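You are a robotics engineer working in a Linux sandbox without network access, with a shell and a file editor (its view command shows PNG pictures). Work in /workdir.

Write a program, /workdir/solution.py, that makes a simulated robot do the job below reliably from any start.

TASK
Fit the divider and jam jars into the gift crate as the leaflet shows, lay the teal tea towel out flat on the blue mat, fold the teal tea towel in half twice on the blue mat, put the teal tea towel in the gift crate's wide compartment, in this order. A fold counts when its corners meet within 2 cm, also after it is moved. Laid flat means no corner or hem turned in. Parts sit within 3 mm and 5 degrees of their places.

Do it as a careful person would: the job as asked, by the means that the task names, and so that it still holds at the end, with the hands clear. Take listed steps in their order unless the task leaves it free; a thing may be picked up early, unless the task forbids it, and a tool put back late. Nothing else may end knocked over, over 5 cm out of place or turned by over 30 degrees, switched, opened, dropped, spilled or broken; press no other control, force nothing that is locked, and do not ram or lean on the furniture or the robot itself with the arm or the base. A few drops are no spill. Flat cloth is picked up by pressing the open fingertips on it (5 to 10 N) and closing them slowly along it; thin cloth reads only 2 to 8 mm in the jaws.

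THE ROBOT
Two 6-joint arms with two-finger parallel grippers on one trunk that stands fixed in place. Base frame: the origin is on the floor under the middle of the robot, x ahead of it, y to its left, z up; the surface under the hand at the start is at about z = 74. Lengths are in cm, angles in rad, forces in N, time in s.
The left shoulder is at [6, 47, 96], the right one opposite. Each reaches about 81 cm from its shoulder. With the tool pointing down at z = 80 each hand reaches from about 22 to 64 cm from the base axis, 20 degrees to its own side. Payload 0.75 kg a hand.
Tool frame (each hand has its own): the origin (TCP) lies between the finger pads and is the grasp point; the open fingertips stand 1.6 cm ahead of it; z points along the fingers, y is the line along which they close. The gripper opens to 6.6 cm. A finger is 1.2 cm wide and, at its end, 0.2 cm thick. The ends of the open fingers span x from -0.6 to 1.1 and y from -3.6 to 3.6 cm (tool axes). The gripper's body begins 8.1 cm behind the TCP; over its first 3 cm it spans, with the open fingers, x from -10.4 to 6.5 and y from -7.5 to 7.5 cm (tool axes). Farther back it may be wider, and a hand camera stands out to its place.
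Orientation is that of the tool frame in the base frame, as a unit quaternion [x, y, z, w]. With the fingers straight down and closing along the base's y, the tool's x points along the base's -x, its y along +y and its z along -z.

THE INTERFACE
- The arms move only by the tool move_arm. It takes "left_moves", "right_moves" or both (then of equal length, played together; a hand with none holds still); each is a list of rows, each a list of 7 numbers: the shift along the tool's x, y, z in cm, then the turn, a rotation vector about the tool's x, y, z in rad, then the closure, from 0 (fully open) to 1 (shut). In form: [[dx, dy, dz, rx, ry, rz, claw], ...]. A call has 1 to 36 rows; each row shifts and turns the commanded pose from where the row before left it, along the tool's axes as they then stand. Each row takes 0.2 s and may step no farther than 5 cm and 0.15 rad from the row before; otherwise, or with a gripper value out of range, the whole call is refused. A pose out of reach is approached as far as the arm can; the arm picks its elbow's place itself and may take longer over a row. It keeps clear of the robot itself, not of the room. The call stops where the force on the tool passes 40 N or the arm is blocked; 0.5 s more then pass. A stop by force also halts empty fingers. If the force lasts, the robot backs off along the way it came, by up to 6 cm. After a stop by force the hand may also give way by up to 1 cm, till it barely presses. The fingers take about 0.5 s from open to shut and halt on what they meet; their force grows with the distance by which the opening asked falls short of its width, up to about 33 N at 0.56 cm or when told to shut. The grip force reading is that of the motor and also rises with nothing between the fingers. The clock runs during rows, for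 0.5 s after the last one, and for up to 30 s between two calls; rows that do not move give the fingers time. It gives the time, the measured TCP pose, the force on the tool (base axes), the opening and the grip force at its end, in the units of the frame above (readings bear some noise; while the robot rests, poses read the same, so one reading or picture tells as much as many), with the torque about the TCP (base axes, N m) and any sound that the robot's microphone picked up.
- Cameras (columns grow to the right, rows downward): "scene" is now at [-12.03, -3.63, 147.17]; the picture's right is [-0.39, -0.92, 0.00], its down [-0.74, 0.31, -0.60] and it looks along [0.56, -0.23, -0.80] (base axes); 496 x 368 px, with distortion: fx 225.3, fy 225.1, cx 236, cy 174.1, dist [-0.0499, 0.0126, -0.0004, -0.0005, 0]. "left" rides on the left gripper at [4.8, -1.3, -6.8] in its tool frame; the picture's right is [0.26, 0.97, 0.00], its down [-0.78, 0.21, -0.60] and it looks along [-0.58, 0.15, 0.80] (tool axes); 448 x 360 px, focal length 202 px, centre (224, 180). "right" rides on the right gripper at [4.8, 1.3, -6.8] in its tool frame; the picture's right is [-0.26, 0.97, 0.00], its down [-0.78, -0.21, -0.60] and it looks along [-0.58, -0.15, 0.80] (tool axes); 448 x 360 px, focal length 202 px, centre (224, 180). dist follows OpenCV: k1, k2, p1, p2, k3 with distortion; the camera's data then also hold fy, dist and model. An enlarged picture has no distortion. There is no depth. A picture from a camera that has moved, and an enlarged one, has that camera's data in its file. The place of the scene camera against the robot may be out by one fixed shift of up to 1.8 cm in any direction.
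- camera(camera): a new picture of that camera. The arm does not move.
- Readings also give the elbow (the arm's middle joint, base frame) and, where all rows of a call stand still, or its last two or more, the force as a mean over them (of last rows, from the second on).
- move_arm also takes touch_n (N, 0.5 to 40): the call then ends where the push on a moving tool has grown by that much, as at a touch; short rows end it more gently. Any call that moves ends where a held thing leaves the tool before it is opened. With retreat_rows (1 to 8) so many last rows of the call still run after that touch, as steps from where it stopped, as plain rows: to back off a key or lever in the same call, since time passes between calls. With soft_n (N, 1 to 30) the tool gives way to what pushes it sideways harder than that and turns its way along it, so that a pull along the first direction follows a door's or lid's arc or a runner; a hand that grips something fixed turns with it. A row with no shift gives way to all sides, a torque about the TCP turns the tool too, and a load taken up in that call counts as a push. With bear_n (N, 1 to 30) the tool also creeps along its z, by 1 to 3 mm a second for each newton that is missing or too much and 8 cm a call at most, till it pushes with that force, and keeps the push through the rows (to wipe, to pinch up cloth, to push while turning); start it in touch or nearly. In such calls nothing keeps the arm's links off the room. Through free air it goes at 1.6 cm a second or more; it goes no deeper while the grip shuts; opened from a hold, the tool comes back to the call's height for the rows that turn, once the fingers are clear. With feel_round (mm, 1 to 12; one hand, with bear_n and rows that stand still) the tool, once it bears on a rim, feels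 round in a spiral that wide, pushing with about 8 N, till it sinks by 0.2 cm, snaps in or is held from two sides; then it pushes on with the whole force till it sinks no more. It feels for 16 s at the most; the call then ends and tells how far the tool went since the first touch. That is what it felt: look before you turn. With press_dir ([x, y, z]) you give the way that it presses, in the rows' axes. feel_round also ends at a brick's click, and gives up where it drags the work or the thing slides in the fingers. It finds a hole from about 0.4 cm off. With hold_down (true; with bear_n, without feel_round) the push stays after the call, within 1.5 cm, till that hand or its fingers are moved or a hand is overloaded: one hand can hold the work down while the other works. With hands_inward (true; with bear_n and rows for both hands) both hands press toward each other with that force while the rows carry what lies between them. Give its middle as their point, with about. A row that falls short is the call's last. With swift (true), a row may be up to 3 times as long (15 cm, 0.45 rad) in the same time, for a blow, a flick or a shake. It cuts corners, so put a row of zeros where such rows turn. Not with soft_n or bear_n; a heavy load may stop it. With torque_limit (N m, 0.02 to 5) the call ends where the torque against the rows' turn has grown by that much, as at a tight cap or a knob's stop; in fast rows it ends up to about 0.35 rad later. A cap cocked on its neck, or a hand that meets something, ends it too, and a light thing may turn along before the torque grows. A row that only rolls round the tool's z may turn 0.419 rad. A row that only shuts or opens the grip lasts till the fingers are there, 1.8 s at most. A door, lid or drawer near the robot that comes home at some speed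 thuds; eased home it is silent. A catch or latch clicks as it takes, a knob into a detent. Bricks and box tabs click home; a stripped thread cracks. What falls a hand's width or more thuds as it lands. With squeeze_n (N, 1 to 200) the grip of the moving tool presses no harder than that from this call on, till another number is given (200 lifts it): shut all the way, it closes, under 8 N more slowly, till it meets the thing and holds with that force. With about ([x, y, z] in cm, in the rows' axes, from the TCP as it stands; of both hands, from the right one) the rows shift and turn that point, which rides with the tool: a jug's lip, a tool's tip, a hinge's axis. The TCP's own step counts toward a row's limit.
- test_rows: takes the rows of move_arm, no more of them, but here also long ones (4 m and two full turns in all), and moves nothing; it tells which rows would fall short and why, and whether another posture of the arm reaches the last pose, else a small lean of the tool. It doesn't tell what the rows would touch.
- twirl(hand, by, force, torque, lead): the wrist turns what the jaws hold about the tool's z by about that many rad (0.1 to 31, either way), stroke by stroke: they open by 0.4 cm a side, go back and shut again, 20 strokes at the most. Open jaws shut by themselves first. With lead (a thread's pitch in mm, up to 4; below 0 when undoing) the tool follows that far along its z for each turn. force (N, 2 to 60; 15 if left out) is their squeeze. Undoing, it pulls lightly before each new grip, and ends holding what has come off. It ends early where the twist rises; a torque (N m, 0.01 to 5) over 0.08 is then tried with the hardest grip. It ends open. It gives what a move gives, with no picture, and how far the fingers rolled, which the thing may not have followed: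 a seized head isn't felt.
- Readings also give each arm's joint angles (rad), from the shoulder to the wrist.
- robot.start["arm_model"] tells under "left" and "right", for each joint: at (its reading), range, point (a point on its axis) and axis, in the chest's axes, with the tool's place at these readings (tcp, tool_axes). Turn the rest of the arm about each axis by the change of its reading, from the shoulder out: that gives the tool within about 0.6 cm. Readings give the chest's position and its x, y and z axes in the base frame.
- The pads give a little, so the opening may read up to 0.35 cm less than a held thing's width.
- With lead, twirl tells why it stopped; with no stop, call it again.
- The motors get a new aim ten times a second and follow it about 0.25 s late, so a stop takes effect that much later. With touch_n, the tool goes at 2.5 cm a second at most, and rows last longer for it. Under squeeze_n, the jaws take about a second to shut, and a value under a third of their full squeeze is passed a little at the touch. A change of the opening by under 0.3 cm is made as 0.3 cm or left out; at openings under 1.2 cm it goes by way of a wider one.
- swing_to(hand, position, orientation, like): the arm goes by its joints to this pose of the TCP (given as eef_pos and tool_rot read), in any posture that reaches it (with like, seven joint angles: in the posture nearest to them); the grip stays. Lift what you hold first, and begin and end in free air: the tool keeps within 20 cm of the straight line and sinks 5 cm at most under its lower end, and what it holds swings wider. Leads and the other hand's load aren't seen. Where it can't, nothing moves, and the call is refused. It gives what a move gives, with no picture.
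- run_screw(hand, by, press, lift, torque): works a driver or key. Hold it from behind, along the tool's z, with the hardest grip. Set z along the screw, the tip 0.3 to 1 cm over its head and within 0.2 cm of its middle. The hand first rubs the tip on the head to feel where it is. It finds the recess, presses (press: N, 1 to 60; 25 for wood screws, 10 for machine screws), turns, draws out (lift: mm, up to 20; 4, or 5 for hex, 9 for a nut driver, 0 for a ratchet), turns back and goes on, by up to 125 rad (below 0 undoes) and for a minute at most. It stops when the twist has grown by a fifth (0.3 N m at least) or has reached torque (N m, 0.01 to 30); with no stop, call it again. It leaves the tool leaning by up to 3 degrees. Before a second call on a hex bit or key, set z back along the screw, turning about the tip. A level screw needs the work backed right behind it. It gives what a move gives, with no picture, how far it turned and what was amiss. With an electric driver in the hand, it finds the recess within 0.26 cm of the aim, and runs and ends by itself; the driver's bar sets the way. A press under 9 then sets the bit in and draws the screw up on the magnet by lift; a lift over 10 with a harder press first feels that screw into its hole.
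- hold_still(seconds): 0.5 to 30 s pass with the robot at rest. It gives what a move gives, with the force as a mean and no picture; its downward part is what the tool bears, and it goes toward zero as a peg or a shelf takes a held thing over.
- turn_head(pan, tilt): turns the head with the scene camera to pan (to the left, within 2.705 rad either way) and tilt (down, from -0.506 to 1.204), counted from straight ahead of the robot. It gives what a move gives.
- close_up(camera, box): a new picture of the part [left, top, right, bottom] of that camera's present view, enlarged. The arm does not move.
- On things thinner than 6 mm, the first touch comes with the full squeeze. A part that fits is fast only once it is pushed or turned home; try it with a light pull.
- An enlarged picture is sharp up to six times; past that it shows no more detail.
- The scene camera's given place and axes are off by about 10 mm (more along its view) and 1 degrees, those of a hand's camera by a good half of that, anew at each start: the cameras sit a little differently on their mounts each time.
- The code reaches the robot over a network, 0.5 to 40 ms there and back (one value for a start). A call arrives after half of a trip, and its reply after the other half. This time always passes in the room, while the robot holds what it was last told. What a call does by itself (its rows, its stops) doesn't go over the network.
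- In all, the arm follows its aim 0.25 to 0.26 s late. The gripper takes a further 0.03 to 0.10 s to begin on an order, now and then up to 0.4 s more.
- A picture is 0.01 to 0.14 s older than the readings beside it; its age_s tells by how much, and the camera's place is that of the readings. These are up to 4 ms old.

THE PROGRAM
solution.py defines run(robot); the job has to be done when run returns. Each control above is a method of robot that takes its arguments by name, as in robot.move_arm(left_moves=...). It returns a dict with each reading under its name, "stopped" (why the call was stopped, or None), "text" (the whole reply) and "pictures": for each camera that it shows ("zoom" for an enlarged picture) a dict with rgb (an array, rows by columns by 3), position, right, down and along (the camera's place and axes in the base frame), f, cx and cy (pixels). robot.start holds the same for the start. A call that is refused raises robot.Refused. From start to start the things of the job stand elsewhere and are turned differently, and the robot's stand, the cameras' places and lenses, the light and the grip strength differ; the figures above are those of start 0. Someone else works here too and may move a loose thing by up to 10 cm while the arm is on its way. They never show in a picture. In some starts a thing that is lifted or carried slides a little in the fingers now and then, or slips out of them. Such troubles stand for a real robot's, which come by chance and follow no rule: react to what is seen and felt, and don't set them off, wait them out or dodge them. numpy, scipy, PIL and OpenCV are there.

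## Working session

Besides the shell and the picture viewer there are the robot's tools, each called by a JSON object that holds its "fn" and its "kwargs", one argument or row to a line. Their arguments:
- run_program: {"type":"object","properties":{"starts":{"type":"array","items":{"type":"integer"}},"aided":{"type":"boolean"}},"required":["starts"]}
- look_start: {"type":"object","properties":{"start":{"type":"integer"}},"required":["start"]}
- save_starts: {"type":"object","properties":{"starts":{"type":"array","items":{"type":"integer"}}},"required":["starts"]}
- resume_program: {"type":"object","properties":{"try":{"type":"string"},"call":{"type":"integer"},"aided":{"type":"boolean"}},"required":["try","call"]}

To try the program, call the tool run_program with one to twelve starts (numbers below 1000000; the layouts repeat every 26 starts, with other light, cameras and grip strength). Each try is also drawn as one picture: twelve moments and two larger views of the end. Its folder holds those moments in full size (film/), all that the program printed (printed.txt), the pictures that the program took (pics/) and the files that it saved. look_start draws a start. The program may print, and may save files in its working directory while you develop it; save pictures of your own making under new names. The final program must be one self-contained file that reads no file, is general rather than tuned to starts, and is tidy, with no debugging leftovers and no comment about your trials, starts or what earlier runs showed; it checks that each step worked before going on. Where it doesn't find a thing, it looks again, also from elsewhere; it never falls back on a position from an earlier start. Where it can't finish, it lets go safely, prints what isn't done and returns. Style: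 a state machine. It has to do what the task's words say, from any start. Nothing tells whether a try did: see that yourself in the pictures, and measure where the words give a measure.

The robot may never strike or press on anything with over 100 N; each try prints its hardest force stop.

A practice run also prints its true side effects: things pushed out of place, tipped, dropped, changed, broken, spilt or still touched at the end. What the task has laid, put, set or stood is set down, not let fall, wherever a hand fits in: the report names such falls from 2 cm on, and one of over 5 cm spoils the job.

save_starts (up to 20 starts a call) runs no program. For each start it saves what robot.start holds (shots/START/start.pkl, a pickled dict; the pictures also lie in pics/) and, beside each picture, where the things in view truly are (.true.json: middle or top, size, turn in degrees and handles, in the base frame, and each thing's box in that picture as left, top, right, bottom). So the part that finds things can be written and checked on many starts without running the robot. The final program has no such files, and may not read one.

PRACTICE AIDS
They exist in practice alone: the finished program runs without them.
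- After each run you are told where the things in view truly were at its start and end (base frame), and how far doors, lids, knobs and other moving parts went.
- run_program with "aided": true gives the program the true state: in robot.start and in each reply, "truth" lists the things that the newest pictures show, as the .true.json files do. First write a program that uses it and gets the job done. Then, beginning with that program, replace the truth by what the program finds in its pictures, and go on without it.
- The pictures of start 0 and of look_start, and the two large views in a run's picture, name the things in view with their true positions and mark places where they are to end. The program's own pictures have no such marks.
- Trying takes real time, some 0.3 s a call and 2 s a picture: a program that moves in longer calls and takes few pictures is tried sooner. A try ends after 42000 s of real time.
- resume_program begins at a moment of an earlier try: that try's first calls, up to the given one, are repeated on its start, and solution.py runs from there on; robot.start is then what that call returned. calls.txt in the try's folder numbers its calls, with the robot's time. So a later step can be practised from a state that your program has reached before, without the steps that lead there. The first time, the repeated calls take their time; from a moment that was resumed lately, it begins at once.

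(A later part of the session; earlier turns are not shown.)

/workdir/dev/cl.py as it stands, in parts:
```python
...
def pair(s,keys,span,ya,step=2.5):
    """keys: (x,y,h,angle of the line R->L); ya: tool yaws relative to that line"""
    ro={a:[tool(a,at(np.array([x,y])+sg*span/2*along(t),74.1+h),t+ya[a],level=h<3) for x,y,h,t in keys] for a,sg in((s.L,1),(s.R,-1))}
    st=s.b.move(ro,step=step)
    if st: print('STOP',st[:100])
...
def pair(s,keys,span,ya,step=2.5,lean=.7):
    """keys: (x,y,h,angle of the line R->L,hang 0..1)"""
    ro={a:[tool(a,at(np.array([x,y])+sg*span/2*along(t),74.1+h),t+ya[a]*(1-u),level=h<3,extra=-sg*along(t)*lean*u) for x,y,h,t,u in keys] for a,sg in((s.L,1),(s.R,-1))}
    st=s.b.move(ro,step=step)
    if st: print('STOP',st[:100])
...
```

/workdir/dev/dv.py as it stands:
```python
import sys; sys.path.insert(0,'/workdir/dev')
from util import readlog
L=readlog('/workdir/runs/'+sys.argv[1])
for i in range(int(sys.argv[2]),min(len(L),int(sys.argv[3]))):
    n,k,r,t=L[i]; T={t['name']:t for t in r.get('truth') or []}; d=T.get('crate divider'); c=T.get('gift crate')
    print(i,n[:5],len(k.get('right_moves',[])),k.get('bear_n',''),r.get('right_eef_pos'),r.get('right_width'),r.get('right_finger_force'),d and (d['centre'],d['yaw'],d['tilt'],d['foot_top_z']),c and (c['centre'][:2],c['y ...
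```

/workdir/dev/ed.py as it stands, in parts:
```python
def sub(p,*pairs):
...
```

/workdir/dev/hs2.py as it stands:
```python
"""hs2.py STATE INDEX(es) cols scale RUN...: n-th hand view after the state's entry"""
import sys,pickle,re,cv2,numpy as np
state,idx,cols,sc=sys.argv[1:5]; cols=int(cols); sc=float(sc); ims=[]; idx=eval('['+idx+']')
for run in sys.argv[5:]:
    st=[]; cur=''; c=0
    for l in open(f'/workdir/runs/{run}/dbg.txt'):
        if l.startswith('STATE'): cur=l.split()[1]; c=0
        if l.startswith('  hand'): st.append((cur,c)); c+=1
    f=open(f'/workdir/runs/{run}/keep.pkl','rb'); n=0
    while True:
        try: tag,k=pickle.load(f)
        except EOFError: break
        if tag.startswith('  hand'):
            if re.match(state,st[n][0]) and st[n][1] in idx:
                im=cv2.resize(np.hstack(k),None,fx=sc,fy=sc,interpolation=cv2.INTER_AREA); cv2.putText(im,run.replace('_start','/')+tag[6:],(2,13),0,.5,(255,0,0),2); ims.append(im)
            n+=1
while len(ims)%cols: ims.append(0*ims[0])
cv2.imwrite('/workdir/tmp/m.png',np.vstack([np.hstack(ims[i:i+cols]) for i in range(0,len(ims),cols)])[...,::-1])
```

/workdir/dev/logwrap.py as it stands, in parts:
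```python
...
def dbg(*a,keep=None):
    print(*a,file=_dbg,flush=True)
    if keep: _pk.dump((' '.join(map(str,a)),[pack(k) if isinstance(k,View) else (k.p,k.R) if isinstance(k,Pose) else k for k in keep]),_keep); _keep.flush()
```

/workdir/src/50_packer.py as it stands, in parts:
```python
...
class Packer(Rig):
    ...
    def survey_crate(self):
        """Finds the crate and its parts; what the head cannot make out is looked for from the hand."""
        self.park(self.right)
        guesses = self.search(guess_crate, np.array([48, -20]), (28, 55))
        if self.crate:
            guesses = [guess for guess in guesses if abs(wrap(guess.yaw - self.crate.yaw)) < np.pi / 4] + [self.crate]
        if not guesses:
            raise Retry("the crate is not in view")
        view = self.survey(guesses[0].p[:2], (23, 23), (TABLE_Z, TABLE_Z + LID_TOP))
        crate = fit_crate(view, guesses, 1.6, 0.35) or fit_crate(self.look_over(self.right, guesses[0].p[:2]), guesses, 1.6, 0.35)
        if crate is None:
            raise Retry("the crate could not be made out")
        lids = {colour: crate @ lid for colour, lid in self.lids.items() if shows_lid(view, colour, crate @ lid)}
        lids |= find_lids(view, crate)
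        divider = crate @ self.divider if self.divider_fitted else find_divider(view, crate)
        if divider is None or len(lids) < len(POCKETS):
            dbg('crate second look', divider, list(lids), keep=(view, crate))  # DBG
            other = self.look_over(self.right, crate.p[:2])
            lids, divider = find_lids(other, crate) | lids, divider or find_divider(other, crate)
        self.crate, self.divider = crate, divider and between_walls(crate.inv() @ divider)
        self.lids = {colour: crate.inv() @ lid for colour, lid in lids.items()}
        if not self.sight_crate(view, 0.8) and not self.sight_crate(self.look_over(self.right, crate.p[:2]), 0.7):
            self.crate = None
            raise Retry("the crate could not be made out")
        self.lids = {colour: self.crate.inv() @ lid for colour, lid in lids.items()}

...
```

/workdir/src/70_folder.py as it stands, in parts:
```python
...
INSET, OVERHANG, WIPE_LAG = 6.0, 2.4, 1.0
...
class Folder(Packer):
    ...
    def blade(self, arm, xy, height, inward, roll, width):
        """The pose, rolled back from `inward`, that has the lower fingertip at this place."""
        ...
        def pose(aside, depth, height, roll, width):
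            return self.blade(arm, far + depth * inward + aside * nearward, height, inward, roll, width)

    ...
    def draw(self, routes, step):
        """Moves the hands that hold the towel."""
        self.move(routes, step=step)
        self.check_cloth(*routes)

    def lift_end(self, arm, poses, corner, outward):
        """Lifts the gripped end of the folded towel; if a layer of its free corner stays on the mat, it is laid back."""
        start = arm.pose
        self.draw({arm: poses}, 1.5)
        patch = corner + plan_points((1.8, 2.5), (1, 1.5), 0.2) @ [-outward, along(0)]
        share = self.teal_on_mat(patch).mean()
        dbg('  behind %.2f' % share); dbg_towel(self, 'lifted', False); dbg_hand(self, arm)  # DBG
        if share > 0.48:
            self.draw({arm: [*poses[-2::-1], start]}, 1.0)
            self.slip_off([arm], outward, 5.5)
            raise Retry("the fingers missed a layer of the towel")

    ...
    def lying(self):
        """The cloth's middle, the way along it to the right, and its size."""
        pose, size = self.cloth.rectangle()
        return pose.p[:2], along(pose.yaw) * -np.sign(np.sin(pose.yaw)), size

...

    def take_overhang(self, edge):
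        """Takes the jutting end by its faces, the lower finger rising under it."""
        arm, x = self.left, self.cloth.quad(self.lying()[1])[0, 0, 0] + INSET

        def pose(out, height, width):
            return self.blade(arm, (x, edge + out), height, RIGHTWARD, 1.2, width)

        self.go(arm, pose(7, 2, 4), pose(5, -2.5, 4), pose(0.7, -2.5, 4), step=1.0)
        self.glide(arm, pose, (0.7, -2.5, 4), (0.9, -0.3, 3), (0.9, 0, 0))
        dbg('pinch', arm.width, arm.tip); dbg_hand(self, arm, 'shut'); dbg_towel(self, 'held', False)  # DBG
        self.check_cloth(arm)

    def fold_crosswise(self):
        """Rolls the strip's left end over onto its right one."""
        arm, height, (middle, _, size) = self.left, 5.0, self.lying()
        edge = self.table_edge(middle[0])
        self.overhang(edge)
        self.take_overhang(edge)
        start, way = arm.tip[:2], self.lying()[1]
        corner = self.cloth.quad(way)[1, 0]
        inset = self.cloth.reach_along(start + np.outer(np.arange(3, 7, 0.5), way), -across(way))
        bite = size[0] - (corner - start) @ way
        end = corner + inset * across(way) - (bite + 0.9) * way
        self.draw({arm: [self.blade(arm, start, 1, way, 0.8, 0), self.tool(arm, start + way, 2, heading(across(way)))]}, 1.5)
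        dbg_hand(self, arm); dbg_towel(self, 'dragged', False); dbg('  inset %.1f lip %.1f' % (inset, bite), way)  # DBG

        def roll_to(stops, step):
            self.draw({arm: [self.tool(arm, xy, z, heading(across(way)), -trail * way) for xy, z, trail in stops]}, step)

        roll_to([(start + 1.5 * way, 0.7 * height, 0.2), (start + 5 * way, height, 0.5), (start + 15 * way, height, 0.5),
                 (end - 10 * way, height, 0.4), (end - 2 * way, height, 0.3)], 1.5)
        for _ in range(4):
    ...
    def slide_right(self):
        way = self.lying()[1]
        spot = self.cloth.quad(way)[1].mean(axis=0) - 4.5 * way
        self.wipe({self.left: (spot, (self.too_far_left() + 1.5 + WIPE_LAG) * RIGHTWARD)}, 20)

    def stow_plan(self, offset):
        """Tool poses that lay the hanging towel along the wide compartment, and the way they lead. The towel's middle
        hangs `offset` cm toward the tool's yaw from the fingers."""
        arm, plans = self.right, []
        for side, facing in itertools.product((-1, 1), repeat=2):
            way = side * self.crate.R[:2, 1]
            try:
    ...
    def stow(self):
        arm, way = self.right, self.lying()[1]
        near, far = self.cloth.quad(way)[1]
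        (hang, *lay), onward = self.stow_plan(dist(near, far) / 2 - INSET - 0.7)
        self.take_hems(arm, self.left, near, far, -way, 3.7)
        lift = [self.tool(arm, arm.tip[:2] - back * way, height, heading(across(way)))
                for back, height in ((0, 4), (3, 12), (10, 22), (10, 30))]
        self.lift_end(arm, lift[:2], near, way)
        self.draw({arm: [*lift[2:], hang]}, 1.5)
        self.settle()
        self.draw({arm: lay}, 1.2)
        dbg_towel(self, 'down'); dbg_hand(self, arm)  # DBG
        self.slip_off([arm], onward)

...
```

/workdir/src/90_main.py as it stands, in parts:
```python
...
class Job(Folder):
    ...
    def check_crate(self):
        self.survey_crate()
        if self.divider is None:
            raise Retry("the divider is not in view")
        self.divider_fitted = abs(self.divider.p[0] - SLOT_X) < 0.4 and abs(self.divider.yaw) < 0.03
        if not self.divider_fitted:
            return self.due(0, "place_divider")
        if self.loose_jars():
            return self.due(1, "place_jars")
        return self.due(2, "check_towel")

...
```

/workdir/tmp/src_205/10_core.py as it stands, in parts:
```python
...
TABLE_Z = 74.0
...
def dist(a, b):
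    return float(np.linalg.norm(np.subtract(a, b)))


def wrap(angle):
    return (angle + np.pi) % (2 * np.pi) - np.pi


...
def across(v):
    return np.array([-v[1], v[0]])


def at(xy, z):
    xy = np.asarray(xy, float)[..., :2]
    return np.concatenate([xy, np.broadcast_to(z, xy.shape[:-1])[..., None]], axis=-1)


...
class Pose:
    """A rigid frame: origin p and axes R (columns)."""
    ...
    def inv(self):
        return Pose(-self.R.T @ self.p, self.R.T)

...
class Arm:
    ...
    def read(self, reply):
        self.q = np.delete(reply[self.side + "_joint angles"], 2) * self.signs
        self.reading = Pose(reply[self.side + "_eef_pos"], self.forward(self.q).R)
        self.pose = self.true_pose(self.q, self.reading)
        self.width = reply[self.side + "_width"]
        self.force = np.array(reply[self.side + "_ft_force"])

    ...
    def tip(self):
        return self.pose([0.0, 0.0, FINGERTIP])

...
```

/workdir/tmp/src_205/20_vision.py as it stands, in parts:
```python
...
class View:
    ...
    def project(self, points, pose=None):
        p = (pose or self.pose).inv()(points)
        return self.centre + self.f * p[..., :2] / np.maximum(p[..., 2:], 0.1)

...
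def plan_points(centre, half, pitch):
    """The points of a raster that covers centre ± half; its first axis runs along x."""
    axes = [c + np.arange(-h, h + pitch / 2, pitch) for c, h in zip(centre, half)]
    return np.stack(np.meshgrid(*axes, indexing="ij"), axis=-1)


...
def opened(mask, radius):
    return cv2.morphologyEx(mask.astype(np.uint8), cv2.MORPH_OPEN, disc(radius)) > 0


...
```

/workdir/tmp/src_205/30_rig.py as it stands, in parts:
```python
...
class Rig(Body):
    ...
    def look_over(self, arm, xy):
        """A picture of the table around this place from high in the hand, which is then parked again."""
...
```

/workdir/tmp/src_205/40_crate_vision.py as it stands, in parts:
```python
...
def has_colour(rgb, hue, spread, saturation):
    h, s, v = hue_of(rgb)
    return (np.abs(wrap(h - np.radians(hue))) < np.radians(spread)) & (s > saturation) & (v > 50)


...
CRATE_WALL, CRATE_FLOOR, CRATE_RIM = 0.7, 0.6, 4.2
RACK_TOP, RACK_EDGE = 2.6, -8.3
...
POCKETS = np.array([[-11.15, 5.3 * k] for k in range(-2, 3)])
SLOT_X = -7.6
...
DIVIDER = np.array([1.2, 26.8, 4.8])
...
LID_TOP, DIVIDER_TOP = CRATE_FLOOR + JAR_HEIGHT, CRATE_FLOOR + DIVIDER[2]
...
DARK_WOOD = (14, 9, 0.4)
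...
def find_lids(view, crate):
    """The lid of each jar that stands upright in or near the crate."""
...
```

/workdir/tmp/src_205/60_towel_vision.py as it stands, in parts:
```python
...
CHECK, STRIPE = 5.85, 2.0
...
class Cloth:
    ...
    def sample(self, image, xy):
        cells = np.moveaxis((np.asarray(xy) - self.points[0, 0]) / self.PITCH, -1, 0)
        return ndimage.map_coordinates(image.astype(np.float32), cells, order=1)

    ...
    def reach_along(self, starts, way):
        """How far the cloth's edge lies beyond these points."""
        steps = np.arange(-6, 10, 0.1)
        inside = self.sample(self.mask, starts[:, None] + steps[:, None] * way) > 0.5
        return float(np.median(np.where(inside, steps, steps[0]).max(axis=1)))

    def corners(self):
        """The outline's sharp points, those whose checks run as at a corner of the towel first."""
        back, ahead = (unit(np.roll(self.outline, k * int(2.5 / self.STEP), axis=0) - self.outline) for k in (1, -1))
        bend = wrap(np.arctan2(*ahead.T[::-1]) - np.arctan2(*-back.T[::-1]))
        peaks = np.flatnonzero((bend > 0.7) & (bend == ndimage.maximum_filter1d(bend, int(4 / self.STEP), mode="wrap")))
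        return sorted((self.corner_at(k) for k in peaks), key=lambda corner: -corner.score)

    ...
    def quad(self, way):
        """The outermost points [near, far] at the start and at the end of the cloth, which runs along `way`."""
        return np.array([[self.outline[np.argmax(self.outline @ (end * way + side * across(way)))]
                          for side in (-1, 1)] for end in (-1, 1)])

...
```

```bash
cd /workdir && python3 dev/hs2.py put_away 1,2,3 3 0.62 210_start21 210_start1 210_start10 210_start16 210_start18; grep -h "behind" runs/210_*/dbg.txt | tr -d '\n'; for s in 21 1 10 16; do echo; echo $s; sed -n '/STATE put_away/,$p' runs/210_start$s/dbg.txt | grep -E "^T .* (lifted|held|hang|down|stowed)|^pinch|behind" | sed -E 's/top [0-9.]+ open [0-9.]+//; s/box \[\[.*\]\] \[\[/[[/; s/gaps.*//' | cut -c1-150; done
```

```text
  behind 0.00  behind 0.00  behind 0.00  behind 0.00  behind 0.00  behind 0.00  behind 0.33  behind 0.00
21
pinch right 6.05 [0.18 0.13 0.06] lean 0.25
pinch pin [ 0.25 -0.35  0.7 ] margin 0.34
pinch 0.34 [37.21  0.47 75.15]
T 310 held w 0.0 0.34  [[32.2, -3.2, 77.1], [32.4, -3.7, 76.4], [32.0, -3.3, 74.9], [31.7, -3.8, 74.1]] 
  behind 0.33
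T 315 lifted w 0.0 0.29  [[31.9, 1.6, 89.1], [32.0, 1.2, 89.2], [31.5, 0.9, 87.2], [31.5, -6.0, 74.1]] 
T 321 hang w 0.0 0.29  [[27.9, -50.5, 107.5], [28.4, -50.3, 107.8], [29.3, -51.0, 105.8], [28.0, -46.1, 81.3]] 
T 323 down w 0.0 0.36  [[51.7, -50.4, 79.4], [52.1, -50.3, 79.3], [53.1, -50.1, 77.0], [35.1, -44.7, 76.1]] 
T 336 stowed w 0.0 6.61  [[54.6, -50.4, 75.0], [55.0, -50.4, 74.8], [54.2, -50.6, 74.7], [35.1, -44.7, 76.1]] 

1
pinch right 5.98 [-0.17 -0.38  0.03] lean 0.25
pinch pin [ 0.18 -0.3   0.48] margin 0.32
pinch 0.39 [36.05 -1.23 74.86]
T 336 held w 0.0 0.39  [[31.2, -4.3, 77.0], [31.6, -4.0, 76.8], [30.0, -4.9, 74.9], [29.7, -4.4, 74.1]] 
  behind 0.00
T 341 lifted w 0.0 0.37  [[30.9, 2.0, 89.8], [31.4, 1.9, 89.3], [29.2, 0.6, 88.7], [29.9, -1.8, 86.0]] 
T 347 hang w 0.0 0.37  [[40.4, -31.4, 108.2], [40.8, -31.7, 107.7], [38.5, -31.7, 107.7], [37.7, -35.5, 105.0]] 
T 349 down w 0.0 0.39  [[34.9, -53.8, 79.6], [35.3, -53.9, 79.3], [32.9, -55.5, 78.2], [32.7, -56.0, 75.6]] 
T 359 stowed w 0.0 2.55  [[34.3, -57.3, 75.8], [34.4, -57.2, 75.6], [32.6, -57.0, 74.8], [32.1, -55.9, 74.7]] 

10
pinch right 6.12 [ 0.15 -0.93 -0.06] lean 0.25
pinch pin [ 0.38 -0.37  0.53] margin 0.30
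pinch 0.39 [36.74 -1.86 75.2 ]
T 320 held w 0.0 0.39  [[33.3, -5.5, 78.7], [33.2, -5.5, 78.4], [31.1, -5.1, 76.6], [32.0, -5.9, 74.3]] 
  behind 0.00
T 325 lifted w 0.0 0.33  [[32.6, 0.6, 90.9], [32.5, 0.3, 90.7], [30.4, 0.5, 89.0], [31.4, -2.9, 86.9]] 
T 331 hang w 0.0 0.33  [[47.9, -29.8, 109.4], [47.6, -29.9, 109.2], [45.6, -28.9, 107.7], [43.9, -30.9, 105.0]] 
T 333 down w 0.0 0.39  [[34.3, -46.4, 81.1], [33.9, -46.7, 80.9], [31.3, -47.2, 78.7], [30.8, -48.9, 76.3]] 
T 346 stowed w 0.0 6.54  [[31.0, -51.1, 76.4], [30.9, -51.1, 75.9], [29.6, -49.4, 75.1], [29.7, -48.8, 74.7]] 

16
pinch right 6.02 [0.03 0.08 0.02] lean 0.25
pinch pin [ 0.42 -0.15  0.54] margin 0.32
pinch 0.42 [36.06 -0.04 74.9 ]
T 372 held w 0.0 0.42  [[32.6, -3.2, 77.7], [32.5, -3.3, 77.6], [31.4, -3.1, 76.2], [31.5, -3.5, 74.5]] 
  behind 0.00
T 377 lifted w 0.0 0.36  [[32.0, 2.9, 89.9], [32.0, 2.6, 89.8], [31.0, 1.8, 88.5], [31.0, 0.2, 87.1]] 
T 383 hang w 0.0 0.35  [[29.9, -51.6, 108.6], [30.4, -51.7, 108.7], [30.3, -52.9, 107.6], [32.9, -53.4, 106.6]] 
T 385 down w 0.0 0.46  [[52.5, -55.4, 80.0], [52.7, -55.4, 80.0], [53.1, -56.7, 78.9], [54.8, -56.7, 77.3]] 
T 395 stowed w 0.0 2.48  [[56.5, -56.0, 75.2], [56.5, -56.2, 75.0], [55.8, -57.2, 74.8], [55.6, -57.4, 74.7]] 
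```

View /workdir/tmp/m.png

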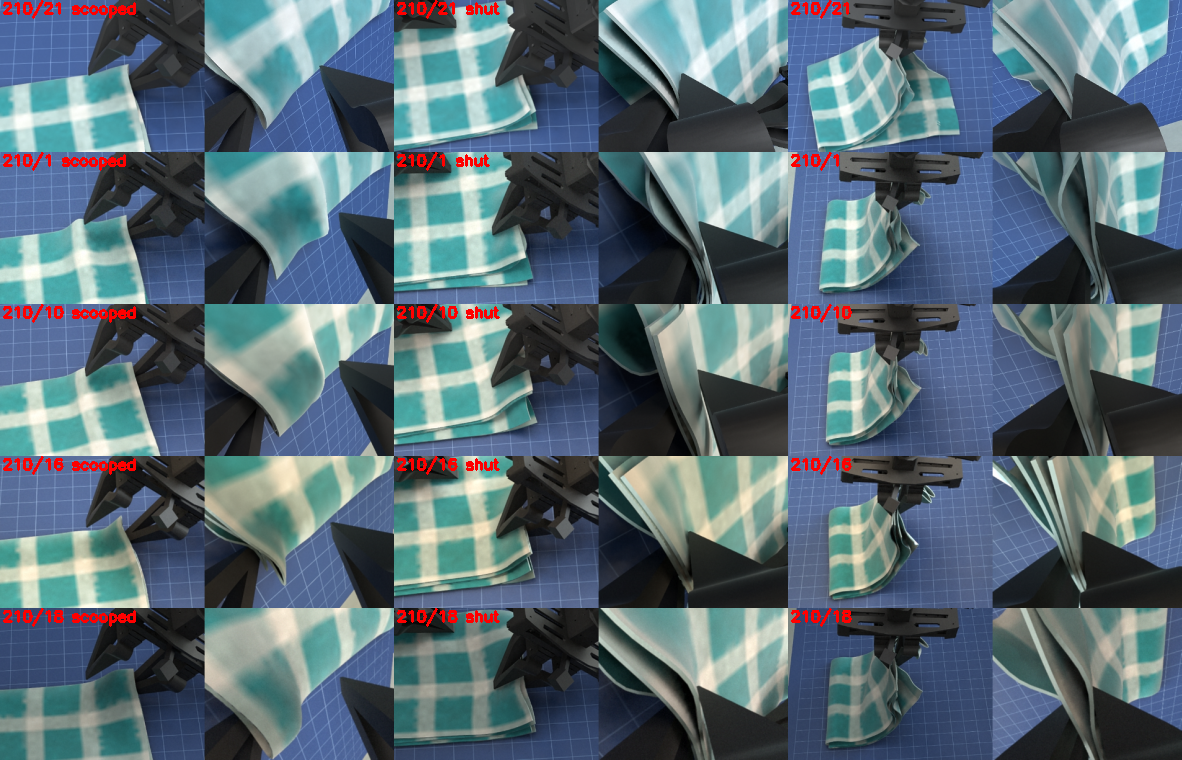

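```bash
cd /workdir && grep -l "place_divider: a part slipped" runs/*/printed.txt; echo jars: $(grep -l "place_jars: a part slipped" runs/*/printed.txt | sed 's/runs.//; s/.printed.txt//'); echo full: $(grep -l "STATE place_divider" runs/*/dbg.txt | wc -l); grep -l SLIP runs/*/dbg.txt | sed 's/runs.//; s/.dbg.txt//' | tr '\n' ' '; sed -n '/STATE place_div/,$p' runs/210_start2/dbg.txt | grep -v SNAP | head -30 | cut -c1-150; sed -n '/STATE place_div/,$p' runs/210_start14/dbg.txt | grep -v SNAP | head -8 | cut -c1-150; python3 dev/dv.py 210_start2 50 66;  python3 dev/dv.py 210_start14 50 60; sed -n 1,254p src/40_crate_vision.py
```

```text
runs/210_start14/printed.txt
runs/210_start2/printed.txt
jars: 115_start9 168_start2 168_start7 185_start14 189_start15 189_start20 206_start4 210_start14 210_start20
full: 53
091_start2 091_start4 115_start9 168_start2 168_start7 185_start14 189_start15 189_start20 210_start14 210_start2 210_start20 STATE place_divider 47
crate 0.95 [ 0.01 -0.08 -0.2 ]
take 1.12 [ 0.07  0.06 -0.06]
crate 1.00 [0.01 0.   0.19]
STOP stopped in row 1 (right hand): the held thing left the tool; the commanded pose is now the measured one [0.0]
SLIP [-7.42  0.07 10.35]
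RETRY place_divider a part slipped out of the fingers
STATE check_crate 57
crate 0.84 [ 0.   -0.01 -0.01]
STATE place_divider 60
RETRY place_divider the divider is not where it was
STATE check_crate 62
crate 0.84 [ 0.   -0.   -0.01]
STATE place_divider 65
RETRY place_divider the divider is not where it was
STATE check_crate 67
crate 0.90 [ 0.01 -0.01 -0.01]
STATE place_divider 70
crate 0.62 [ 0.03 -0.11 -0.07]
take 0.0 [0.45 0.12 1.08]
RETRY place_divider the grip missed
STATE check_crate 78
crate 0.87 [ 0.01 -0.   -0.01]
STATE place_divider 81
crate 0.58 None
RETRY place_divider the divider is not where it was
STATE check_crate 83
crate 0.87 [ 0.01 -0.01 -0.02]
STATE place_divider 86
crate 0.57 None
STATE place_divider 47
crate 0.97 [-0.04 -0.19 -0.09]
take 1.11 [ 0.03 -0.07  0.01]
STOP stopped in row 6 (right hand): the held thing left the tool; the commanded pose is now the measured one [0.0]
SLIP [-2.45  0.   10.93]
RETRY place_divider a part slipped out of the fingers
STATE check_crate 53
crate 0.95 [ 0.    0.01 -0.01]
50 move_ 3  [50.67, -40.45, 80.39] 3.2 0.0 ([50.6, -40.5, 77.0], -5.0, 0, [74.6, 79.4]) ([53.1, -40.7], -5.0)
51 move_ 2  [50.62, -40.5, 79.35] 3.2 0.0 ([50.6, -40.5, 77.0], -5.0, 0, [74.6, 79.4]) ([53.1, -40.7], -5.0)
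52 move_ 1  [50.64, -40.51, 79.31] 1.12 29.9 ([50.6, -40.5, 77.0], -5.0, 0, [74.6, 79.4]) ([53.1, -40.7], -5.0)
53 move_ 6  [50.66, -40.35, 85.44] 1.12 30.0 ([50.6, -40.4, 83.1], -5.0, 1, [80.7, 85.5]) ([53.1, -40.7], -5.0)
54 move_ 6  [45.44, -40.15, 84.99] 1.21 0.1 ([46.2, -40.1, 80.2], -6.0, 6, [77.7, 82.7]) ([53.1, -40.7], -5.0)
55 camer 0  None None None ([46.2, -40.1, 80.2], -6.0, 5, [77.7, 82.7]) ([53.1, -40.7], -5.0)
56 move_ 4  [45.38, -40.08, 85.0] 0.0 23.4 ([46.3, -40.1, 80.2], -6.0, 2, [77.8, 82.6]) ([53.1, -40.7], -5.0)
57 move_ 3  [45.71, -40.1, 84.34] 0.0 24.0 ([46.4, -40.1, 80.2], -6.0, 0, [77.8, 82.6]) ([53.1, -40.7], -5.0)
58 move_ 14  [30.02, -58.04, 105.56] 0.0 23.5 ([46.4, -40.1, 80.2], -6.0, 0, [77.8, 82.6]) ([53.1, -40.7], -5.0)
59 close 0  None None None ([46.4, -40.1, 80.2], -6.0, 0, [77.8, 82.6]) ([53.1, -40.7], -5.0)
60 close 0  None None None ([46.4, -40.1, 80.2], -6.0, 0, [77.8, 82.6]) ([53.1, -40.7], -5.0)
61 move_ 13  [49.34, -39.72, 83.6] 3.2 0.0 ([46.4, -40.1, 80.2], -6.0, 0, [77.8, 82.6]) ([53.1, -40.7], -5.0)
62 camer 0  None None None ([46.4, -40.1, 80.2], -6.0, 0, [77.8, 82.6]) ([53.1, -40.7], -5.0)
63 move_ 14  [30.19, -57.76, 105.64] 3.2 0.1 ([46.4, -40.1, 80.2], -6.0, 0, [77.8, 82.6]) ([53.1, -40.7], -5.0)
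64 close 0  None None None ([46.4, -40.1, 80.2], -6.0, 0, [77.8, 82.6]) ([53.1, -40.7], -5.0)
65 close 0  None None None ([46.4, -40.1, 80.2], -6.0, 0, [77.8, 82.6]) ([53.1, -40.7], -5.0)
50 move_ 3  [44.46, -43.91, 80.69] 3.2 0.2 ([44.6, -43.8, 77.0], -80.0, 0, [74.6, 79.4]) ([45.0, -46.3], -80.0)
51 move_ 3  [44.6, -43.91, 79.59] 3.19 0.0 ([44.6, -43.8, 77.0], -81.0, 0, [74.6, 79.4]) ([45.0, -46.3], -81.0)
52 move_ 1  [44.55, -43.89, 79.49] 1.11 33.0 ([44.6, -43.8, 77.0], -80.0, 0, [74.6, 79.4]) ([45.0, -46.3], -81.0)
53 move_ 6  [44.59, -43.85, 84.97] 0.0 26.1 ([44.5, -43.8, 77.0], -81.0, 0, [74.6, 79.4]) ([45.0, -46.3], -80.0)
54 move_ 10  [29.96, -57.58, 106.56] 0.0 25.8 ([44.5, -43.8, 77.0], -81.0, 0, [74.6, 79.4]) ([45.0, -46.3], -80.0)
55 close 0  None None None ([44.5, -43.8, 77.0], -81.0, 0, [74.6, 79.4]) ([45.0, -46.3], -80.0)
56 close 0  None None None ([44.5, -43.8, 77.0], -81.0, 0, [74.6, 79.4]) ([45.0, -46.3], -80.0)
57 move_ 10  [43.85, -44.06, 83.67] 3.2 0.0 ([44.5, -43.8, 77.0], -81.0, 0, [74.6, 79.4]) ([45.0, -46.3], -80.0)
58 camer 0  None None None ([44.5, -43.8, 77.0], -81.0, 0, [74.6, 79.4]) ([45.0, -46.3], -80.0)
59 move_ 3  [44.41, -43.79, 80.63] 3.2 0.1 ([44.5, -43.8, 77.0], -81.0, 0, [74.6, 79.4]) ([45.0, -46.3], -80.0)


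# ---------------------------------------------------------------- edge models

class Edges:
    """Points on a thing's edges, each with its tangent, the way to its inner side and the colour that side gains."""

    def __init__(self, parts, channels=lambda rgb: rgb):
        self.points, self.tangents, self.normals, self.colours = (np.concatenate(c) for c in zip(*parts))
        self.channels = channels

    @staticmethod
    def line(a, b, normal, colour, count=45):
        return (np.linspace(a, b, count), *(np.tile(v, (count, 1)) for v in (unit(np.subtract(b, a)), normal, colour)))

    @staticmethod
    def arc(centre, radius, outward, colour, angles=np.arange(0, 2 * np.pi, np.pi / 12)):
        spokes = at(along(angles).T, 0)
        return centre + radius * spokes, np.cross(UP, spokes), outward * spokes, np.tile(colour, (len(angles), 1))

    def best_of(self, view, poses, gap):
        """The one of these poses at which the colours `gap` cm to either side of the edges differ the most."""
        image = self.channels(cv2.GaussianBlur(view.rgb, (0, 0), 1.0))
        inner, outer = (view.project(np.array([pose(self.points + d * self.normals) for pose in poses]))
                        for d in (gap, -gap))
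        gain = np.sum((view.sample(image, inner) - view.sample(image, outer)) * self.colours, axis=-1)
        return poses[np.sum(np.tanh(gain / 50) * view.sees(inner) * view.sees(outer), axis=1).argmax()]

    def match(self, view, pose, reach):
        """For the points in view: the strongest edge within `reach` pixels, the way across it, and its strength."""
        pixels = view.project(pose(self.points))
        tangent, normal = (view.project(pose(self.points + 0.05 * v)) - pixels for v in (self.tangents, self.normals))
        way = across(unit(tangent).T).T
        way *= np.sign(np.sum(way * normal, axis=1))[:, None]
        steps = np.arange(-reach - 1, reach + 1.01, 0.5)
        track = pixels[:, None] + steps[:, None] * way[:, None]
        profile = view.sample(self.channels(cv2.GaussianBlur(view.rgb, (0, 0), 0.7)), track)
        gain = np.einsum("nsc,nc->ns", profile[:, 2:] - profile[:, :-2], self.colours)
        best = np.clip((gain * np.exp(-0.5 * (steps[1:-1] / reach) ** 2)).argmax(axis=1), 1, len(steps) - 4)
        before, peak, after = (gain[np.arange(len(best)), best + k] for k in (-1, 0, 1))
        shift = steps[best + 1] + 0.25 * np.clip((after - before) / (2 * peak - before - after + 1e-9), -2, 2)
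        seen = view.sees(track).all(axis=1) & (view.pose.inv()(pose(self.points))[:, 2] > 2)
        return self.points[seen], (pixels + shift[:, None] * way)[seen], way[seen], peak[seen]

    def fit(self, view, pose_of, spread, reaches):
        """The pose pose_of(x), x within about `spread` of zero, that fits best, and the share of the edges found."""
        x = np.zeros(len(spread))
        for reach in reaches:
            points, pixels, way, strength = self.match(view, pose_of(x), reach)
            weight = (strength > 8) * reach / np.sqrt(10 + len(points) / 10)

            def errors(x):
                return np.sum((view.project(pose_of(x)(points)) - pixels) * way, axis=1)

            def misfit(x):
                e = errors(x) * 3 / reach
                return np.r_[2 * weight * np.sign(e) * np.sqrt(np.log1p(e * e)), x / spread]

            x = least_squares(misfit, x, x_scale=spread, max_nfev=10).x
        return pose_of(x), np.sum((weight > 0) & (np.abs(errors(x)) < 1)) / max(len(points), 0.1 * len(self.points))


def level_pose(xy, yaw):
    return Pose(at(xy, TABLE_Z), rot_z(yaw))


def hue_of(rgb):
    """Hue (rad), saturation and value."""
    hue, saturation, value = np.moveaxis(cv2.cvtColor(rgb, cv2.COLOR_RGB2HSV), -1, 0)
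    return np.radians(hue), saturation, value


def has_colour(rgb, hue, spread, saturation):
    h, s, v = hue_of(rgb)
    return (np.abs(wrap(h - np.radians(hue))) < np.radians(spread)) & (s > saturation) & (v > 50)


# ---------------------------------------------------------------- the crate, in its own frame: x leads from rack to wide compartment

CRATE_HALF = np.array([14.75, 14.2])
CRATE_WALL, CRATE_FLOOR, CRATE_RIM = 0.7, 0.6, 4.2
RACK_TOP, RACK_EDGE = 2.6, -8.3
POCKET_RADIUS = 2.4
POCKETS = np.array([[-11.15, 5.3 * k] for k in range(-2, 3)])
SLOT_X = -7.6
WIDE_X, WIDE_HALF = 3.55, np.array([10.55, 13.5])
DIVIDER = np.array([1.2, 26.8, 4.8])
LID_RADIUS, JAR_HEIGHT = 2.06, 6.8
LID_TOP, DIVIDER_TOP = CRATE_FLOOR + JAR_HEIGHT, CRATE_FLOOR + DIVIDER[2]
WOOD = (40, 19, 0.22)
DARK_WOOD = (14, 9, 0.4)
LID_COLOURS = {"red": lambda r, g, b: r - np.maximum(g, b) - 2 * np.abs(g - b),
               "yellow": lambda r, g, b: g - b - 1.5 * np.abs(r - g),
               "green": lambda r, g, b: g - np.maximum(r, b),
               "purple": lambda r, g, b: 2 * np.minimum(b - r, r - g),
               "pink": lambda r, g, b: 1.5 * (np.minimum(r, b) - g) - 4 * np.maximum(b - np.minimum(r + 5, 1.55 * g), 0)}


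def likeness(rgb, colour):
    return np.maximum(LID_COLOURS[colour](*np.moveaxis(rgb, -1, 0)), -20)


def crate_edges():
    parts = [Edges.line([RACK_EDGE, -12, RACK_TOP], [RACK_EDGE, 12, RACK_TOP], [-1, 0, 0], (1, 1, 0))]
    parts += [Edges.arc(at(pocket, RACK_TOP), POCKET_RADIUS, 1, (1, 1, 0)) for pocket in POCKETS]
    for out in np.array([[1, 0], [0, 1], [-1, 0], [0, -1]]):
        for inset, side, colour in ((0, -1, (1, 1, -1)), (CRATE_WALL, 1, (1, 1, 0))):
            middle, half = out * (CRATE_HALF - inset), across(out) * (CRATE_HALF - 1.2)
            parts.append(Edges.line(at(middle - half, CRATE_RIM), at(middle + half, CRATE_RIM), at(side * out, 0), colour))
    return Edges(parts)


CRATE_EDGES = crate_edges()


def guess_crate(view):
    """Rough poses that the crate may have, from the patch of wood that it makes; a filled rack can be missing from it."""
    pitch = 0.5
    points = plan_points((48.0, -10.0), (32, 70), pitch)
    top = view.sample(view.rgb, view.project(at(points, TABLE_Z + CRATE_RIM / 2)))
    wood = closed(opened(has_colour(top, *WOOD), 1), 2)
    labels, count = ndimage.label(opened(ndimage.binary_fill_holes(wood), 1.2 / pitch))
    for k in range(count):
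        middle, size, angle = cv2.minAreaRect(points[labels == k + 1].astype(np.float32))
        if 21 < min(size) and 25 < max(size) < 40:
            return [level_pose(middle, np.radians(angle + 90 * quarter)) @ Pose([x, 0, 0])
                    for quarter in range(4) for x in (0, -3.2)]
    return []


def fit_crate(view, guesses, reach, least):
    """The crate's pose within `reach` cm of a guess; None if less than the share `least` of its edges shows."""
    poses = [level_pose(xy, guess.yaw + a) for guess in guesses for a in np.linspace(-0.025, 0.025, 5) * reach ** 2
             for xy in plan_points(guess.p[:2], (reach, reach), reach / 4).reshape(-1, 2)]
    crate = CRATE_EDGES.best_of(view, poses, 0.1 + reach / 8)

    def pose_of(x):
        return view.pose.nudged(x[3:]) @ view.pose.inv() @ crate.nudged(np.r_[0, 0, x[2], x[:2], 0])

    pose, share = CRATE_EDGES.fit(view, pose_of, np.array([0.3, 0.3, 0.02] + [0.003] * 3 + [0.12] * 3), (4, 3, 2, 2))
    fit_crate.share = share  # DBG
    return pose if share > least else None


def cylinder(radius, low, high):
    ring = radius * along(np.arange(12) * np.pi / 6).T
    return np.r_[at(ring, low), at(ring, high)]


JAR_BODY = cylinder(2.45, -JAR_HEIGHT, 0.1)
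DIVIDER_BODY = np.array([[x, y, z] for x in (-0.7, 0.7) for y in (-13.4, 13.4) for z in (-DIVIDER[2], 0.1)])


def shows_lid(view, colour, lid):
    face = view.sample(view.rgb, view.project(lid(at(plan_points((0, 0), (1.2, 1.2), 0.3), 0))))
    return likeness(face, colour).mean() > 15


def fit_lid(view, colour, lid, shifts, spread):
    """The pose of the lid's top face, within `spread` of the given one under one of the shifts; None if it is not there."""
    away = heading(-lid.inv()(view.pose.p))
    edges = Edges([Edges.arc(np.zeros(3), LID_RADIUS, -1, (1,), away + np.linspace(-1.6, 1.6, 40))],
                  lambda rgb: likeness(rgb, colour)[..., None])
    lid = edges.best_of(view, [lid @ Pose(shift) for shift in shifts], 0.15)
    pose, share = edges.fit(view, lambda x: lid @ Pose(x), np.array(spread), (4, 2, 2))
    fit_lid.share = share  # DBG
    return pose if share > 0.65 and shows_lid(view, colour, pose) else None


def standing_lid(view, colour, lid, reach, spread_z):
    return fit_lid(view, colour, lid, at(plan_points((0, 0), (reach, reach), 0.12).reshape(-1, 2), 0), (0.3, 0.3, spread_z))


def spot_filter(image, radius):
    return cv2.GaussianBlur(image, (0, 0), 0.55 * radius) - cv2.GaussianBlur(image, (0, 0), 1.2 * radius)


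def find_lids(view, crate):
    """The lid of each jar that stands upright in or near the crate."""
    pitch = 0.25
    points = plan_points(crate.p[:2], (28, 28), pitch)
    top = view.sample(view.rgb, view.project(at(points, TABLE_Z + LID_TOP)))
    lids, free = {}, np.ones(points.shape[:2])
    for colour in LID_COLOURS:
        score = spot_filter(likeness(top, colour), LID_RADIUS / pitch) * free
        xy = points[np.unravel_index(score.argmax(), score.shape)]
        lid = standing_lid(view, colour, Pose(at(xy, TABLE_Z + LID_TOP), crate.R), 1.5, 0.03)
        if lid:
            lids[colour] = lid
            free *= np.linalg.norm(points - lid.p[:2], axis=-1) > 2.5
    return lids


def shows_divider(view, pose):
    pixels = view.project(pose(np.linspace([0, -12.5, 0], [0, 12.5, 0], 50)))
    face = view.sample(cv2.GaussianBlur(view.rgb, (0, 0), 1.0), pixels[:, None])
    hue, saturation, _ = hue_of(face)
    seen = view.sees(pixels)
    shows_divider.dbg = np.degrees(wrap(hue[seen, 0])), saturation[seen, 0]  # DBG
    return np.sum(seen & (np.abs(wrap(hue[:, 0] - 0.2)) < 0.25) & (saturation[:, 0] > 0.12)) > max(0.7 * seen.sum(), 10)


def find_divider(view, crate):
    """The divider where it stands on its edge in or near the crate."""
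    points = plan_points(crate.p[:2], (28, 28), 0.25)
    top = view.sample(view.rgb, view.project(at(points, TABLE_Z + DIVIDER_TOP)))
    labels, count = ndimage.label(opened(has_colour(top, *DARK_WOOD), 1))
    if not count:
        return None
    patch = points[labels == np.argmax(np.bincount(labels.ravel())[1:]) + 1]
    middle, yaw = patch.mean(axis=0), heading(np.linalg.eigh(np.cov(patch.T))[1][:, 0])
    yaw = crate.yaw + wrap(2 * (yaw - crate.yaw)) / 2
    middle = middle + unit((crate.p - view.pose.p)[:2])
    poses = [level_pose(middle, yaw + a) @ Pose([x, y, DIVIDER_TOP]) for x in np.arange(-2.4, 2.5, 0.2)
             for y in np.arange(-3, 3.1, 0.5) for a in np.linspace(-0.2, 0.2, 17)]
    eye, parts = poses[len(poses) // 2].inv()(view.pose.p), []
    for side in (-1, 1):
        x, y = side * DIVIDER[:2] / 2
        face_shows = side * (eye[0] - x) > 0
        parts += [Edges.line([x, -0.98 * y, 0], [x, 0.98 * y, 0], [-side, 0, 0], (0.6, 0.6, 0.6) if face_shows else (1, -2, 1)),
                  Edges.line([-0.3, y, 0], [0.3, y, 0], [0, -side, 0], (1, -2, 1), 4)]
    edges = Edges(parts)
    pose, share = edges.fit(view, edges.best_of(view, poses, 0.2).nudged, np.array([1e-3, 1e-3, 0.02, 0.3, 0.5, 0.03]),
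                            (4, 3, 2, 2))
    find_divider.share = share  # DBG
    return pose if share > 0.4 and shows_divider(view, pose) else None


def between_walls(divider):
    """The divider's pose in the crate, bounded along its length by the little play that the side walls leave it."""
    x, y, z = divider.p
    play = max(0, WIDE_HALF[1] - 0.07 - np.abs(divider.R[1, :2]) @ DIVIDER[:2] / 2)
    return Pose([x, np.clip(y, -play, play), z], divider.R) if abs(x) < CRATE_HALF[0] and abs(y) < 3 else divider


def read_leaflet(view):
    """The lids' colours in the order of POCKETS, from a drawing of the filled rack; None if there is none in view."""
    images = [likeness(view.rgb, colour) for colour in LID_COLOURS]
    score = np.max([spot_filter(image, 4) for image in images], axis=0)
    peaks = np.argwhere(score == ndimage.maximum_filter(score, 7))
    spots = peaks[np.argsort(-score[tuple(peaks.T)])[:120], ::-1].astype(float)
    wood, best, plan = has_colour(view.rgb, *WOOD).astype(np.float32), 5.0, None
    for first, last in itertools.combinations(spots, 2):
        step = (last - first) / 4
        gaps = np.linalg.norm(np.linspace(first, last, 5)[:, None] - spots, axis=-1)
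        if not 6 < np.linalg.norm(step) < 30 or gaps.min(axis=1).max() > 0.25 * np.linalg.norm(step):
            continue
        row = spots[gaps.argmin(axis=1)]
        votes = np.array([view.sample(image, row) for image in images]).T
        places, order = linear_sum_assignment(-votes)
        left, right = (view.sample(wood, row[1:4] + side * 2.5 * across(step)).mean() for side in (1, -1))
        if votes[places, order].min() > best and abs(left - right) > 0.6:
            best, plan = votes[places, order].min(), [list(LID_COLOURS)[k] for k in order[::1 if left > right else -1]]
    return plan
```

```bash
cd /workdir && python3 - <<'E'
exec(open('/workdir/dev/ed.py').read())
sub('src/60_towel_vision.py',
("    def corners(self):",'''    def near_side(self, y):
        """The x at which the checks end toward the robot, within half a check of this y."""
        checks = self.points[self.teal & self.mask]
        return np.percentile(checks[np.abs(checks[:, 1] - y) < CHECK / 2, 0], 3) - 0.55

    def corners(self):'''))
sub('src/70_folder.py',
(("    def take_overhang(self, edge):","        def pose(out"),
'''    def take_overhang(self, x, edge, jut):
        """Takes the jutting end by its faces, the lower finger rising under it."""
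        arm, out = self.left, max(0.9, jut - 1.7)

'''),
("(0.9, -0.3, 3), (0.9, 0, 0))","(out, -0.4, 3), (out, -0.1, 0))"),
(("        self.take_overhang(edge)","        self.draw({arm: [self.blade(arm, start, 1"),
'''        way = self.lying()[1]
        corner = self.cloth.quad(way)[1, 0]
        corner = corner + self.cloth.reach_along(corner + np.outer(np.arange(1, 5, 0.5), across(way)), way) * way
        near, corner[0] = self.cloth.near_side(edge - 2), self.cloth.near_side(corner[1] + 4)
        self.take_overhang(near + INSET, edge, corner[1] + size[0] - edge)
        start = arm.tip[:2]
        inset, bite = start[0] - near, size[0] - (corner - start) @ way
        end = corner + (inset - 0.3) * across(way) - (bite + 1.0) * way
        dbg('  near %.2f' % near, corner)  # DBG
'''),
("if share > 0.48:","if share > 0.08:"),
("((0, 4), (3, 12), (10, 22), (10, 30))","((0.5, 4), (5, 12), (10, 22), (10, 30))"))
sub('src/40_crate_vision.py',
(('def find_divider(view, crate):','    labels, count = ndimage.label(opened(has_colour(top, *DARK_WOOD)'),
'''def find_divider(view, crate, height=DIVIDER_TOP):
    """The divider where it stands on its edge in or near the crate, with its top at this height."""
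    points = plan_points(crate.p[:2], (28, 28), 0.25)
    top = view.sample(view.rgb, view.project(at(points, TABLE_Z + height)))
'''),
("Pose([x, y, DIVIDER_TOP]) for x","Pose([x, y, height]) for x"),
("def between_walls(",'''def locate_divider(views, crate):
    """The divider on the floor, on the rack or on the slots' posts, wherever two views agree best on its place."""
    pairs = [[find_divider(view, crate, foot + DIVIDER[2]) for view in views] for foot in (CRATE_FLOOR, RACK_TOP, POST_TOP)]
    dbg('divider at', [[d and np.r_[crate.inv()(d.p), wrap(d.yaw - crate.yaw)] for d in pair] for pair in pairs])  # DBG
    first, second = min(pairs, key=lambda pair: min(dist(pair[0].p, pair[1].p), 1.5) if all(pair) else 1.5)
    return first or second


def between_walls('''),
("SLOT_X = -7.6","SLOT_X, POST_TOP = -7.6, 3.8"))
sub('src/50_packer.py',
(("        divider = crate @ self.divider if self.divider_fitted","        self.crate, self.divider = crate"),
'''        divider = crate @ self.divider if self.divider_fitted else None
        if divider is None or len(lids) < len(POCKETS):
            other = self.look_over(self.right, crate.p[:2])
            dbg('crate', 'second look' if divider else 'two views', list(lids), keep=(view, crate, other))  # DBG
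            lids, divider = find_lids(other, crate) | lids, divider or locate_divider((view, other), crate)
'''))
sub('src/90_main.py',
("self.divider_fitted = abs(self.divider.p[0] - SLOT_X) < 0.4 and","self.divider_fitted = dist(self.divider.p, (SLOT_X, 0, DIVIDER_TOP)) < 0.4 and"))
E
bash dev/mk.sh res dev/tw.py; printf "210_start2 57 g.until='place_jars'\n210_start21 290\n210_start14 280 g.until='put_away'\n" > tmp/run
```

```text
(no output)
```

{"fn": "resume_program", "kwargs": {
  "try": "210_start2",
  "call": 57,
  "aided": true
}}

```text
start 2: the program ran to its end; ended at 388 s after 219 calls; force stops 0; side effects: none; picture: runs/211_start2/film.png
truly, at the start (base frame, cm): crate divider middle [50.6, -40.5, 77.0], turned -5.0 degrees; strawberry jam jar middle [62.7, -37.0, 78.0], turned -5.0 degrees; quince jam jar middle [56.6, -32.2, 78.0], turned -5.0 degrees; gooseberry jam jar middle [62.0, -45.9, 78.0], turned -5.0 degrees; rhubarb jam jar middle [55.2, -49.7, 78.0], turned -5.0 degrees; blackberry jam jar middle [55.9, -40.9, 78.0], turned -5.0 degrees; teal tea towel middle [47.5, 28.4, 75.5], its own corners [[52.0, 10.7, 74.1], [66.6, 19.8, 74.1], [28.9, 34.3, 74.1], [33.5, 22.2, 74.1]], 37% lying open; blue mat top [45.0, 3.0, 74.0], turned -90.0 degrees; gift crate's wide compartment top [56.7, -41.0, 74.6], turned -5.0 degrees; gift crate middle [53.1, -40.7, 76.1], turned -5.0 degrees
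truly, at the end (base frame, cm): crate divider middle [42.2, -39.8, 77.8], turned -96.0 degrees; strawberry jam jar middle [62.9, -37.0, 78.0], turned -5.0 degrees; quince jam jar middle [56.7, -32.2, 78.0], turned -5.0 degrees; gooseberry jam jar middle [62.1, -45.9, 78.0], turned -5.0 degrees; rhubarb jam jar middle [55.3, -49.7, 78.0], turned -5.0 degrees; blackberry jam jar middle [56.1, -40.9, 78.0], turned -5.0 degrees; teal tea towel middle [47.5, 28.4, 75.5], its own corners [[52.0, 10.7, 74.1], [66.6, 19.8, 74.1], [28.9, 34.3, 74.1], [33.5, 22.2, 74.1]], 37% lying open; blue mat top [45.0, 3.0, 74.0], turned -90.0 degrees; gift crate's wide compartment top [56.8, -41.0, 74.6], turned -5.0 degrees; gift crate middle [53.2, -40.7, 76.1], turned -5.0 degrees
place_divider: the divider is not where it was
place_divider: a part slipped out of the fingers
check_crate: the crate could not be made out
check_crate: the crate could not be made out
check_crate: the crate could not be made out
check_crate: the crate could not be made out
check_crate: the crate could not be made out
check_crate: the crate could not be made out
check_crate: the crate could not be made out
check_crate: the crate could not be made out
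check_crate: the crate could not be made out
check_crate: the crate could not be made out
check_crate: the crate could not be made out
check_crate: the crate could not be made out
check_crate: the crate could not be made out
check_crate: the crate could not be made out
check_crate: the crate could not be made out
check_crate: the crate could not be made out
check_crate: the crate could not be made out
check_crate: the crate could not be made out
check_crate: the crate could not be made out
check_crate: the crate could not be made out
check_crate: the crate could not be made out
check_crate: the crate could not be made out
Not done: fit the divider, fit the jars, lay the towel out flat, fold the towel, fold the towel again, put the towel in the crate
```

{"fn": "resume_program", "kwargs": {
  "try": "210_start21",
  "call": 290,
  "aided": true
}}

```text
start 21: the program ran to its end; ended at 508 s after 49 calls; force stops 0; side effects: none; picture: runs/212_start21/film.png
truly, at the start (base frame, cm): crate divider middle [43.0, -38.0, 77.0], turned -90.0 degrees; strawberry jam jar middle [47.5, -49.8, 78.0], turned -90.0 degrees; quince jam jar middle [51.8, -43.3, 78.0], turned -90.0 degrees; gooseberry jam jar middle [38.5, -49.8, 78.0], turned -90.0 degrees; rhubarb jam jar middle [34.2, -43.3, 78.0], turned -90.0 degrees; blackberry jam jar middle [43.0, -43.3, 78.0], turned -90.0 degrees; teal tea towel middle [45.4, 29.4, 75.5], its own corners [[58.3, 16.5, 74.1], [66.2, 31.7, 74.1], [26.4, 24.9, 74.1], [36.3, 16.7, 74.1]], 37% lying open; blue mat top [45.0, 3.0, 74.0], turned -90.0 degrees; gift crate's wide compartment top [43.0, -44.1, 74.6], turned -90.0 degrees; gift crate middle [43.0, -40.5, 76.1], turned -90.0 degrees
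truly, at the end (base frame, cm): crate divider middle [43.0, -32.7, 77.0], turned -90.0 degrees; strawberry jam jar middle [32.6, -29.2, 78.0], turned -90.0 degrees; quince jam jar middle [37.8, -29.1, 78.0], turned -90.0 degrees; gooseberry jam jar middle [43.2, -29.2, 78.0], turned -90.0 degrees; rhubarb jam jar middle [48.5, -29.1, 78.0], turned -90.0 degrees; blackberry jam jar middle [53.9, -29.0, 78.0], turned -90.0 degrees; teal tea towel middle [42.7, -44.0, 75.0], its own corners [[54.1, -50.4, 75.1], [54.5, -50.3, 74.9], [53.9, -50.5, 74.9], [54.0, -50.8, 74.7]], 26% lying open; blue mat top [45.0, 3.0, 74.0], turned -90.0 degrees; gift crate's wide compartment top [43.2, -43.8, 74.6], turned -90.0 degrees; gift crate middle [43.2, -40.2, 76.1], turned -90.0 degrees
Done.
```

{"fn": "resume_program", "kwargs": {
  "try": "210_start14",
  "call": 280,
  "aided": true
}}

```text
start 14: the program ran to its end; ended at 460 s after 43 calls; force stops 0; side effects: none; picture: runs/213_start14/film.png
truly, at the start (base frame, cm): crate divider middle [44.6, -43.8, 77.0], turned -80.0 degrees; strawberry jam jar middle [51.0, -54.7, 78.0], turned -80.0 degrees; quince jam jar middle [54.1, -47.6, 78.0], turned -80.0 degrees; gooseberry jam jar middle [42.1, -56.2, 78.0], turned -80.0 degrees; rhubarb jam jar middle [36.8, -50.5, 78.0], turned -80.0 degrees; blackberry jam jar middle [45.5, -49.1, 78.0], turned -80.0 degrees; teal tea towel middle [41.7, 20.7, 75.5], its own corners [[52.9, 6.2, 74.1], [62.7, 20.2, 74.1], [22.3, 18.9, 74.1], [30.9, 9.3, 74.1]], 37% lying open; blue mat top [45.0, -7.0, 74.0], turned -90.0 degrees; gift crate's wide compartment top [45.6, -49.8, 74.6], turned -80.0 degrees; gift crate middle [45.0, -46.3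, 76.1], turned -80.0 degrees
truly, at the end (base frame, cm): crate divider middle [43.6, -38.5, 77.0], turned -80.0 degrees; strawberry jam jar middle [32.6, -36.9, 78.0], turned -74.0 degrees; quince jam jar middle [37.9, -35.8, 78.0], turned -80.0 degrees; gooseberry jam jar middle [43.2, -35.0, 78.0], turned -80.0 degrees; rhubarb jam jar middle [48.3, -34.2, 78.0], turned -81.0 degrees; blackberry jam jar middle [53.6, -33.3, 78.0], turned -80.0 degrees; teal tea towel middle [37.9, 4.8, 74.3], its own corners [[30.1, -5.8, 74.6], [29.9, -6.1, 74.4], [30.3, -5.8, 74.3], [30.2, -5.9, 74.1]], 26% lying open; blue mat top [45.0, -7.0, 74.0], turned -90.0 degrees; gift crate's wide compartment top [45.5, -49.5, 74.6], turned -80.0 degrees; gift crate middle [44.9, -46.0, 76.1], turned -80.0 degrees
```

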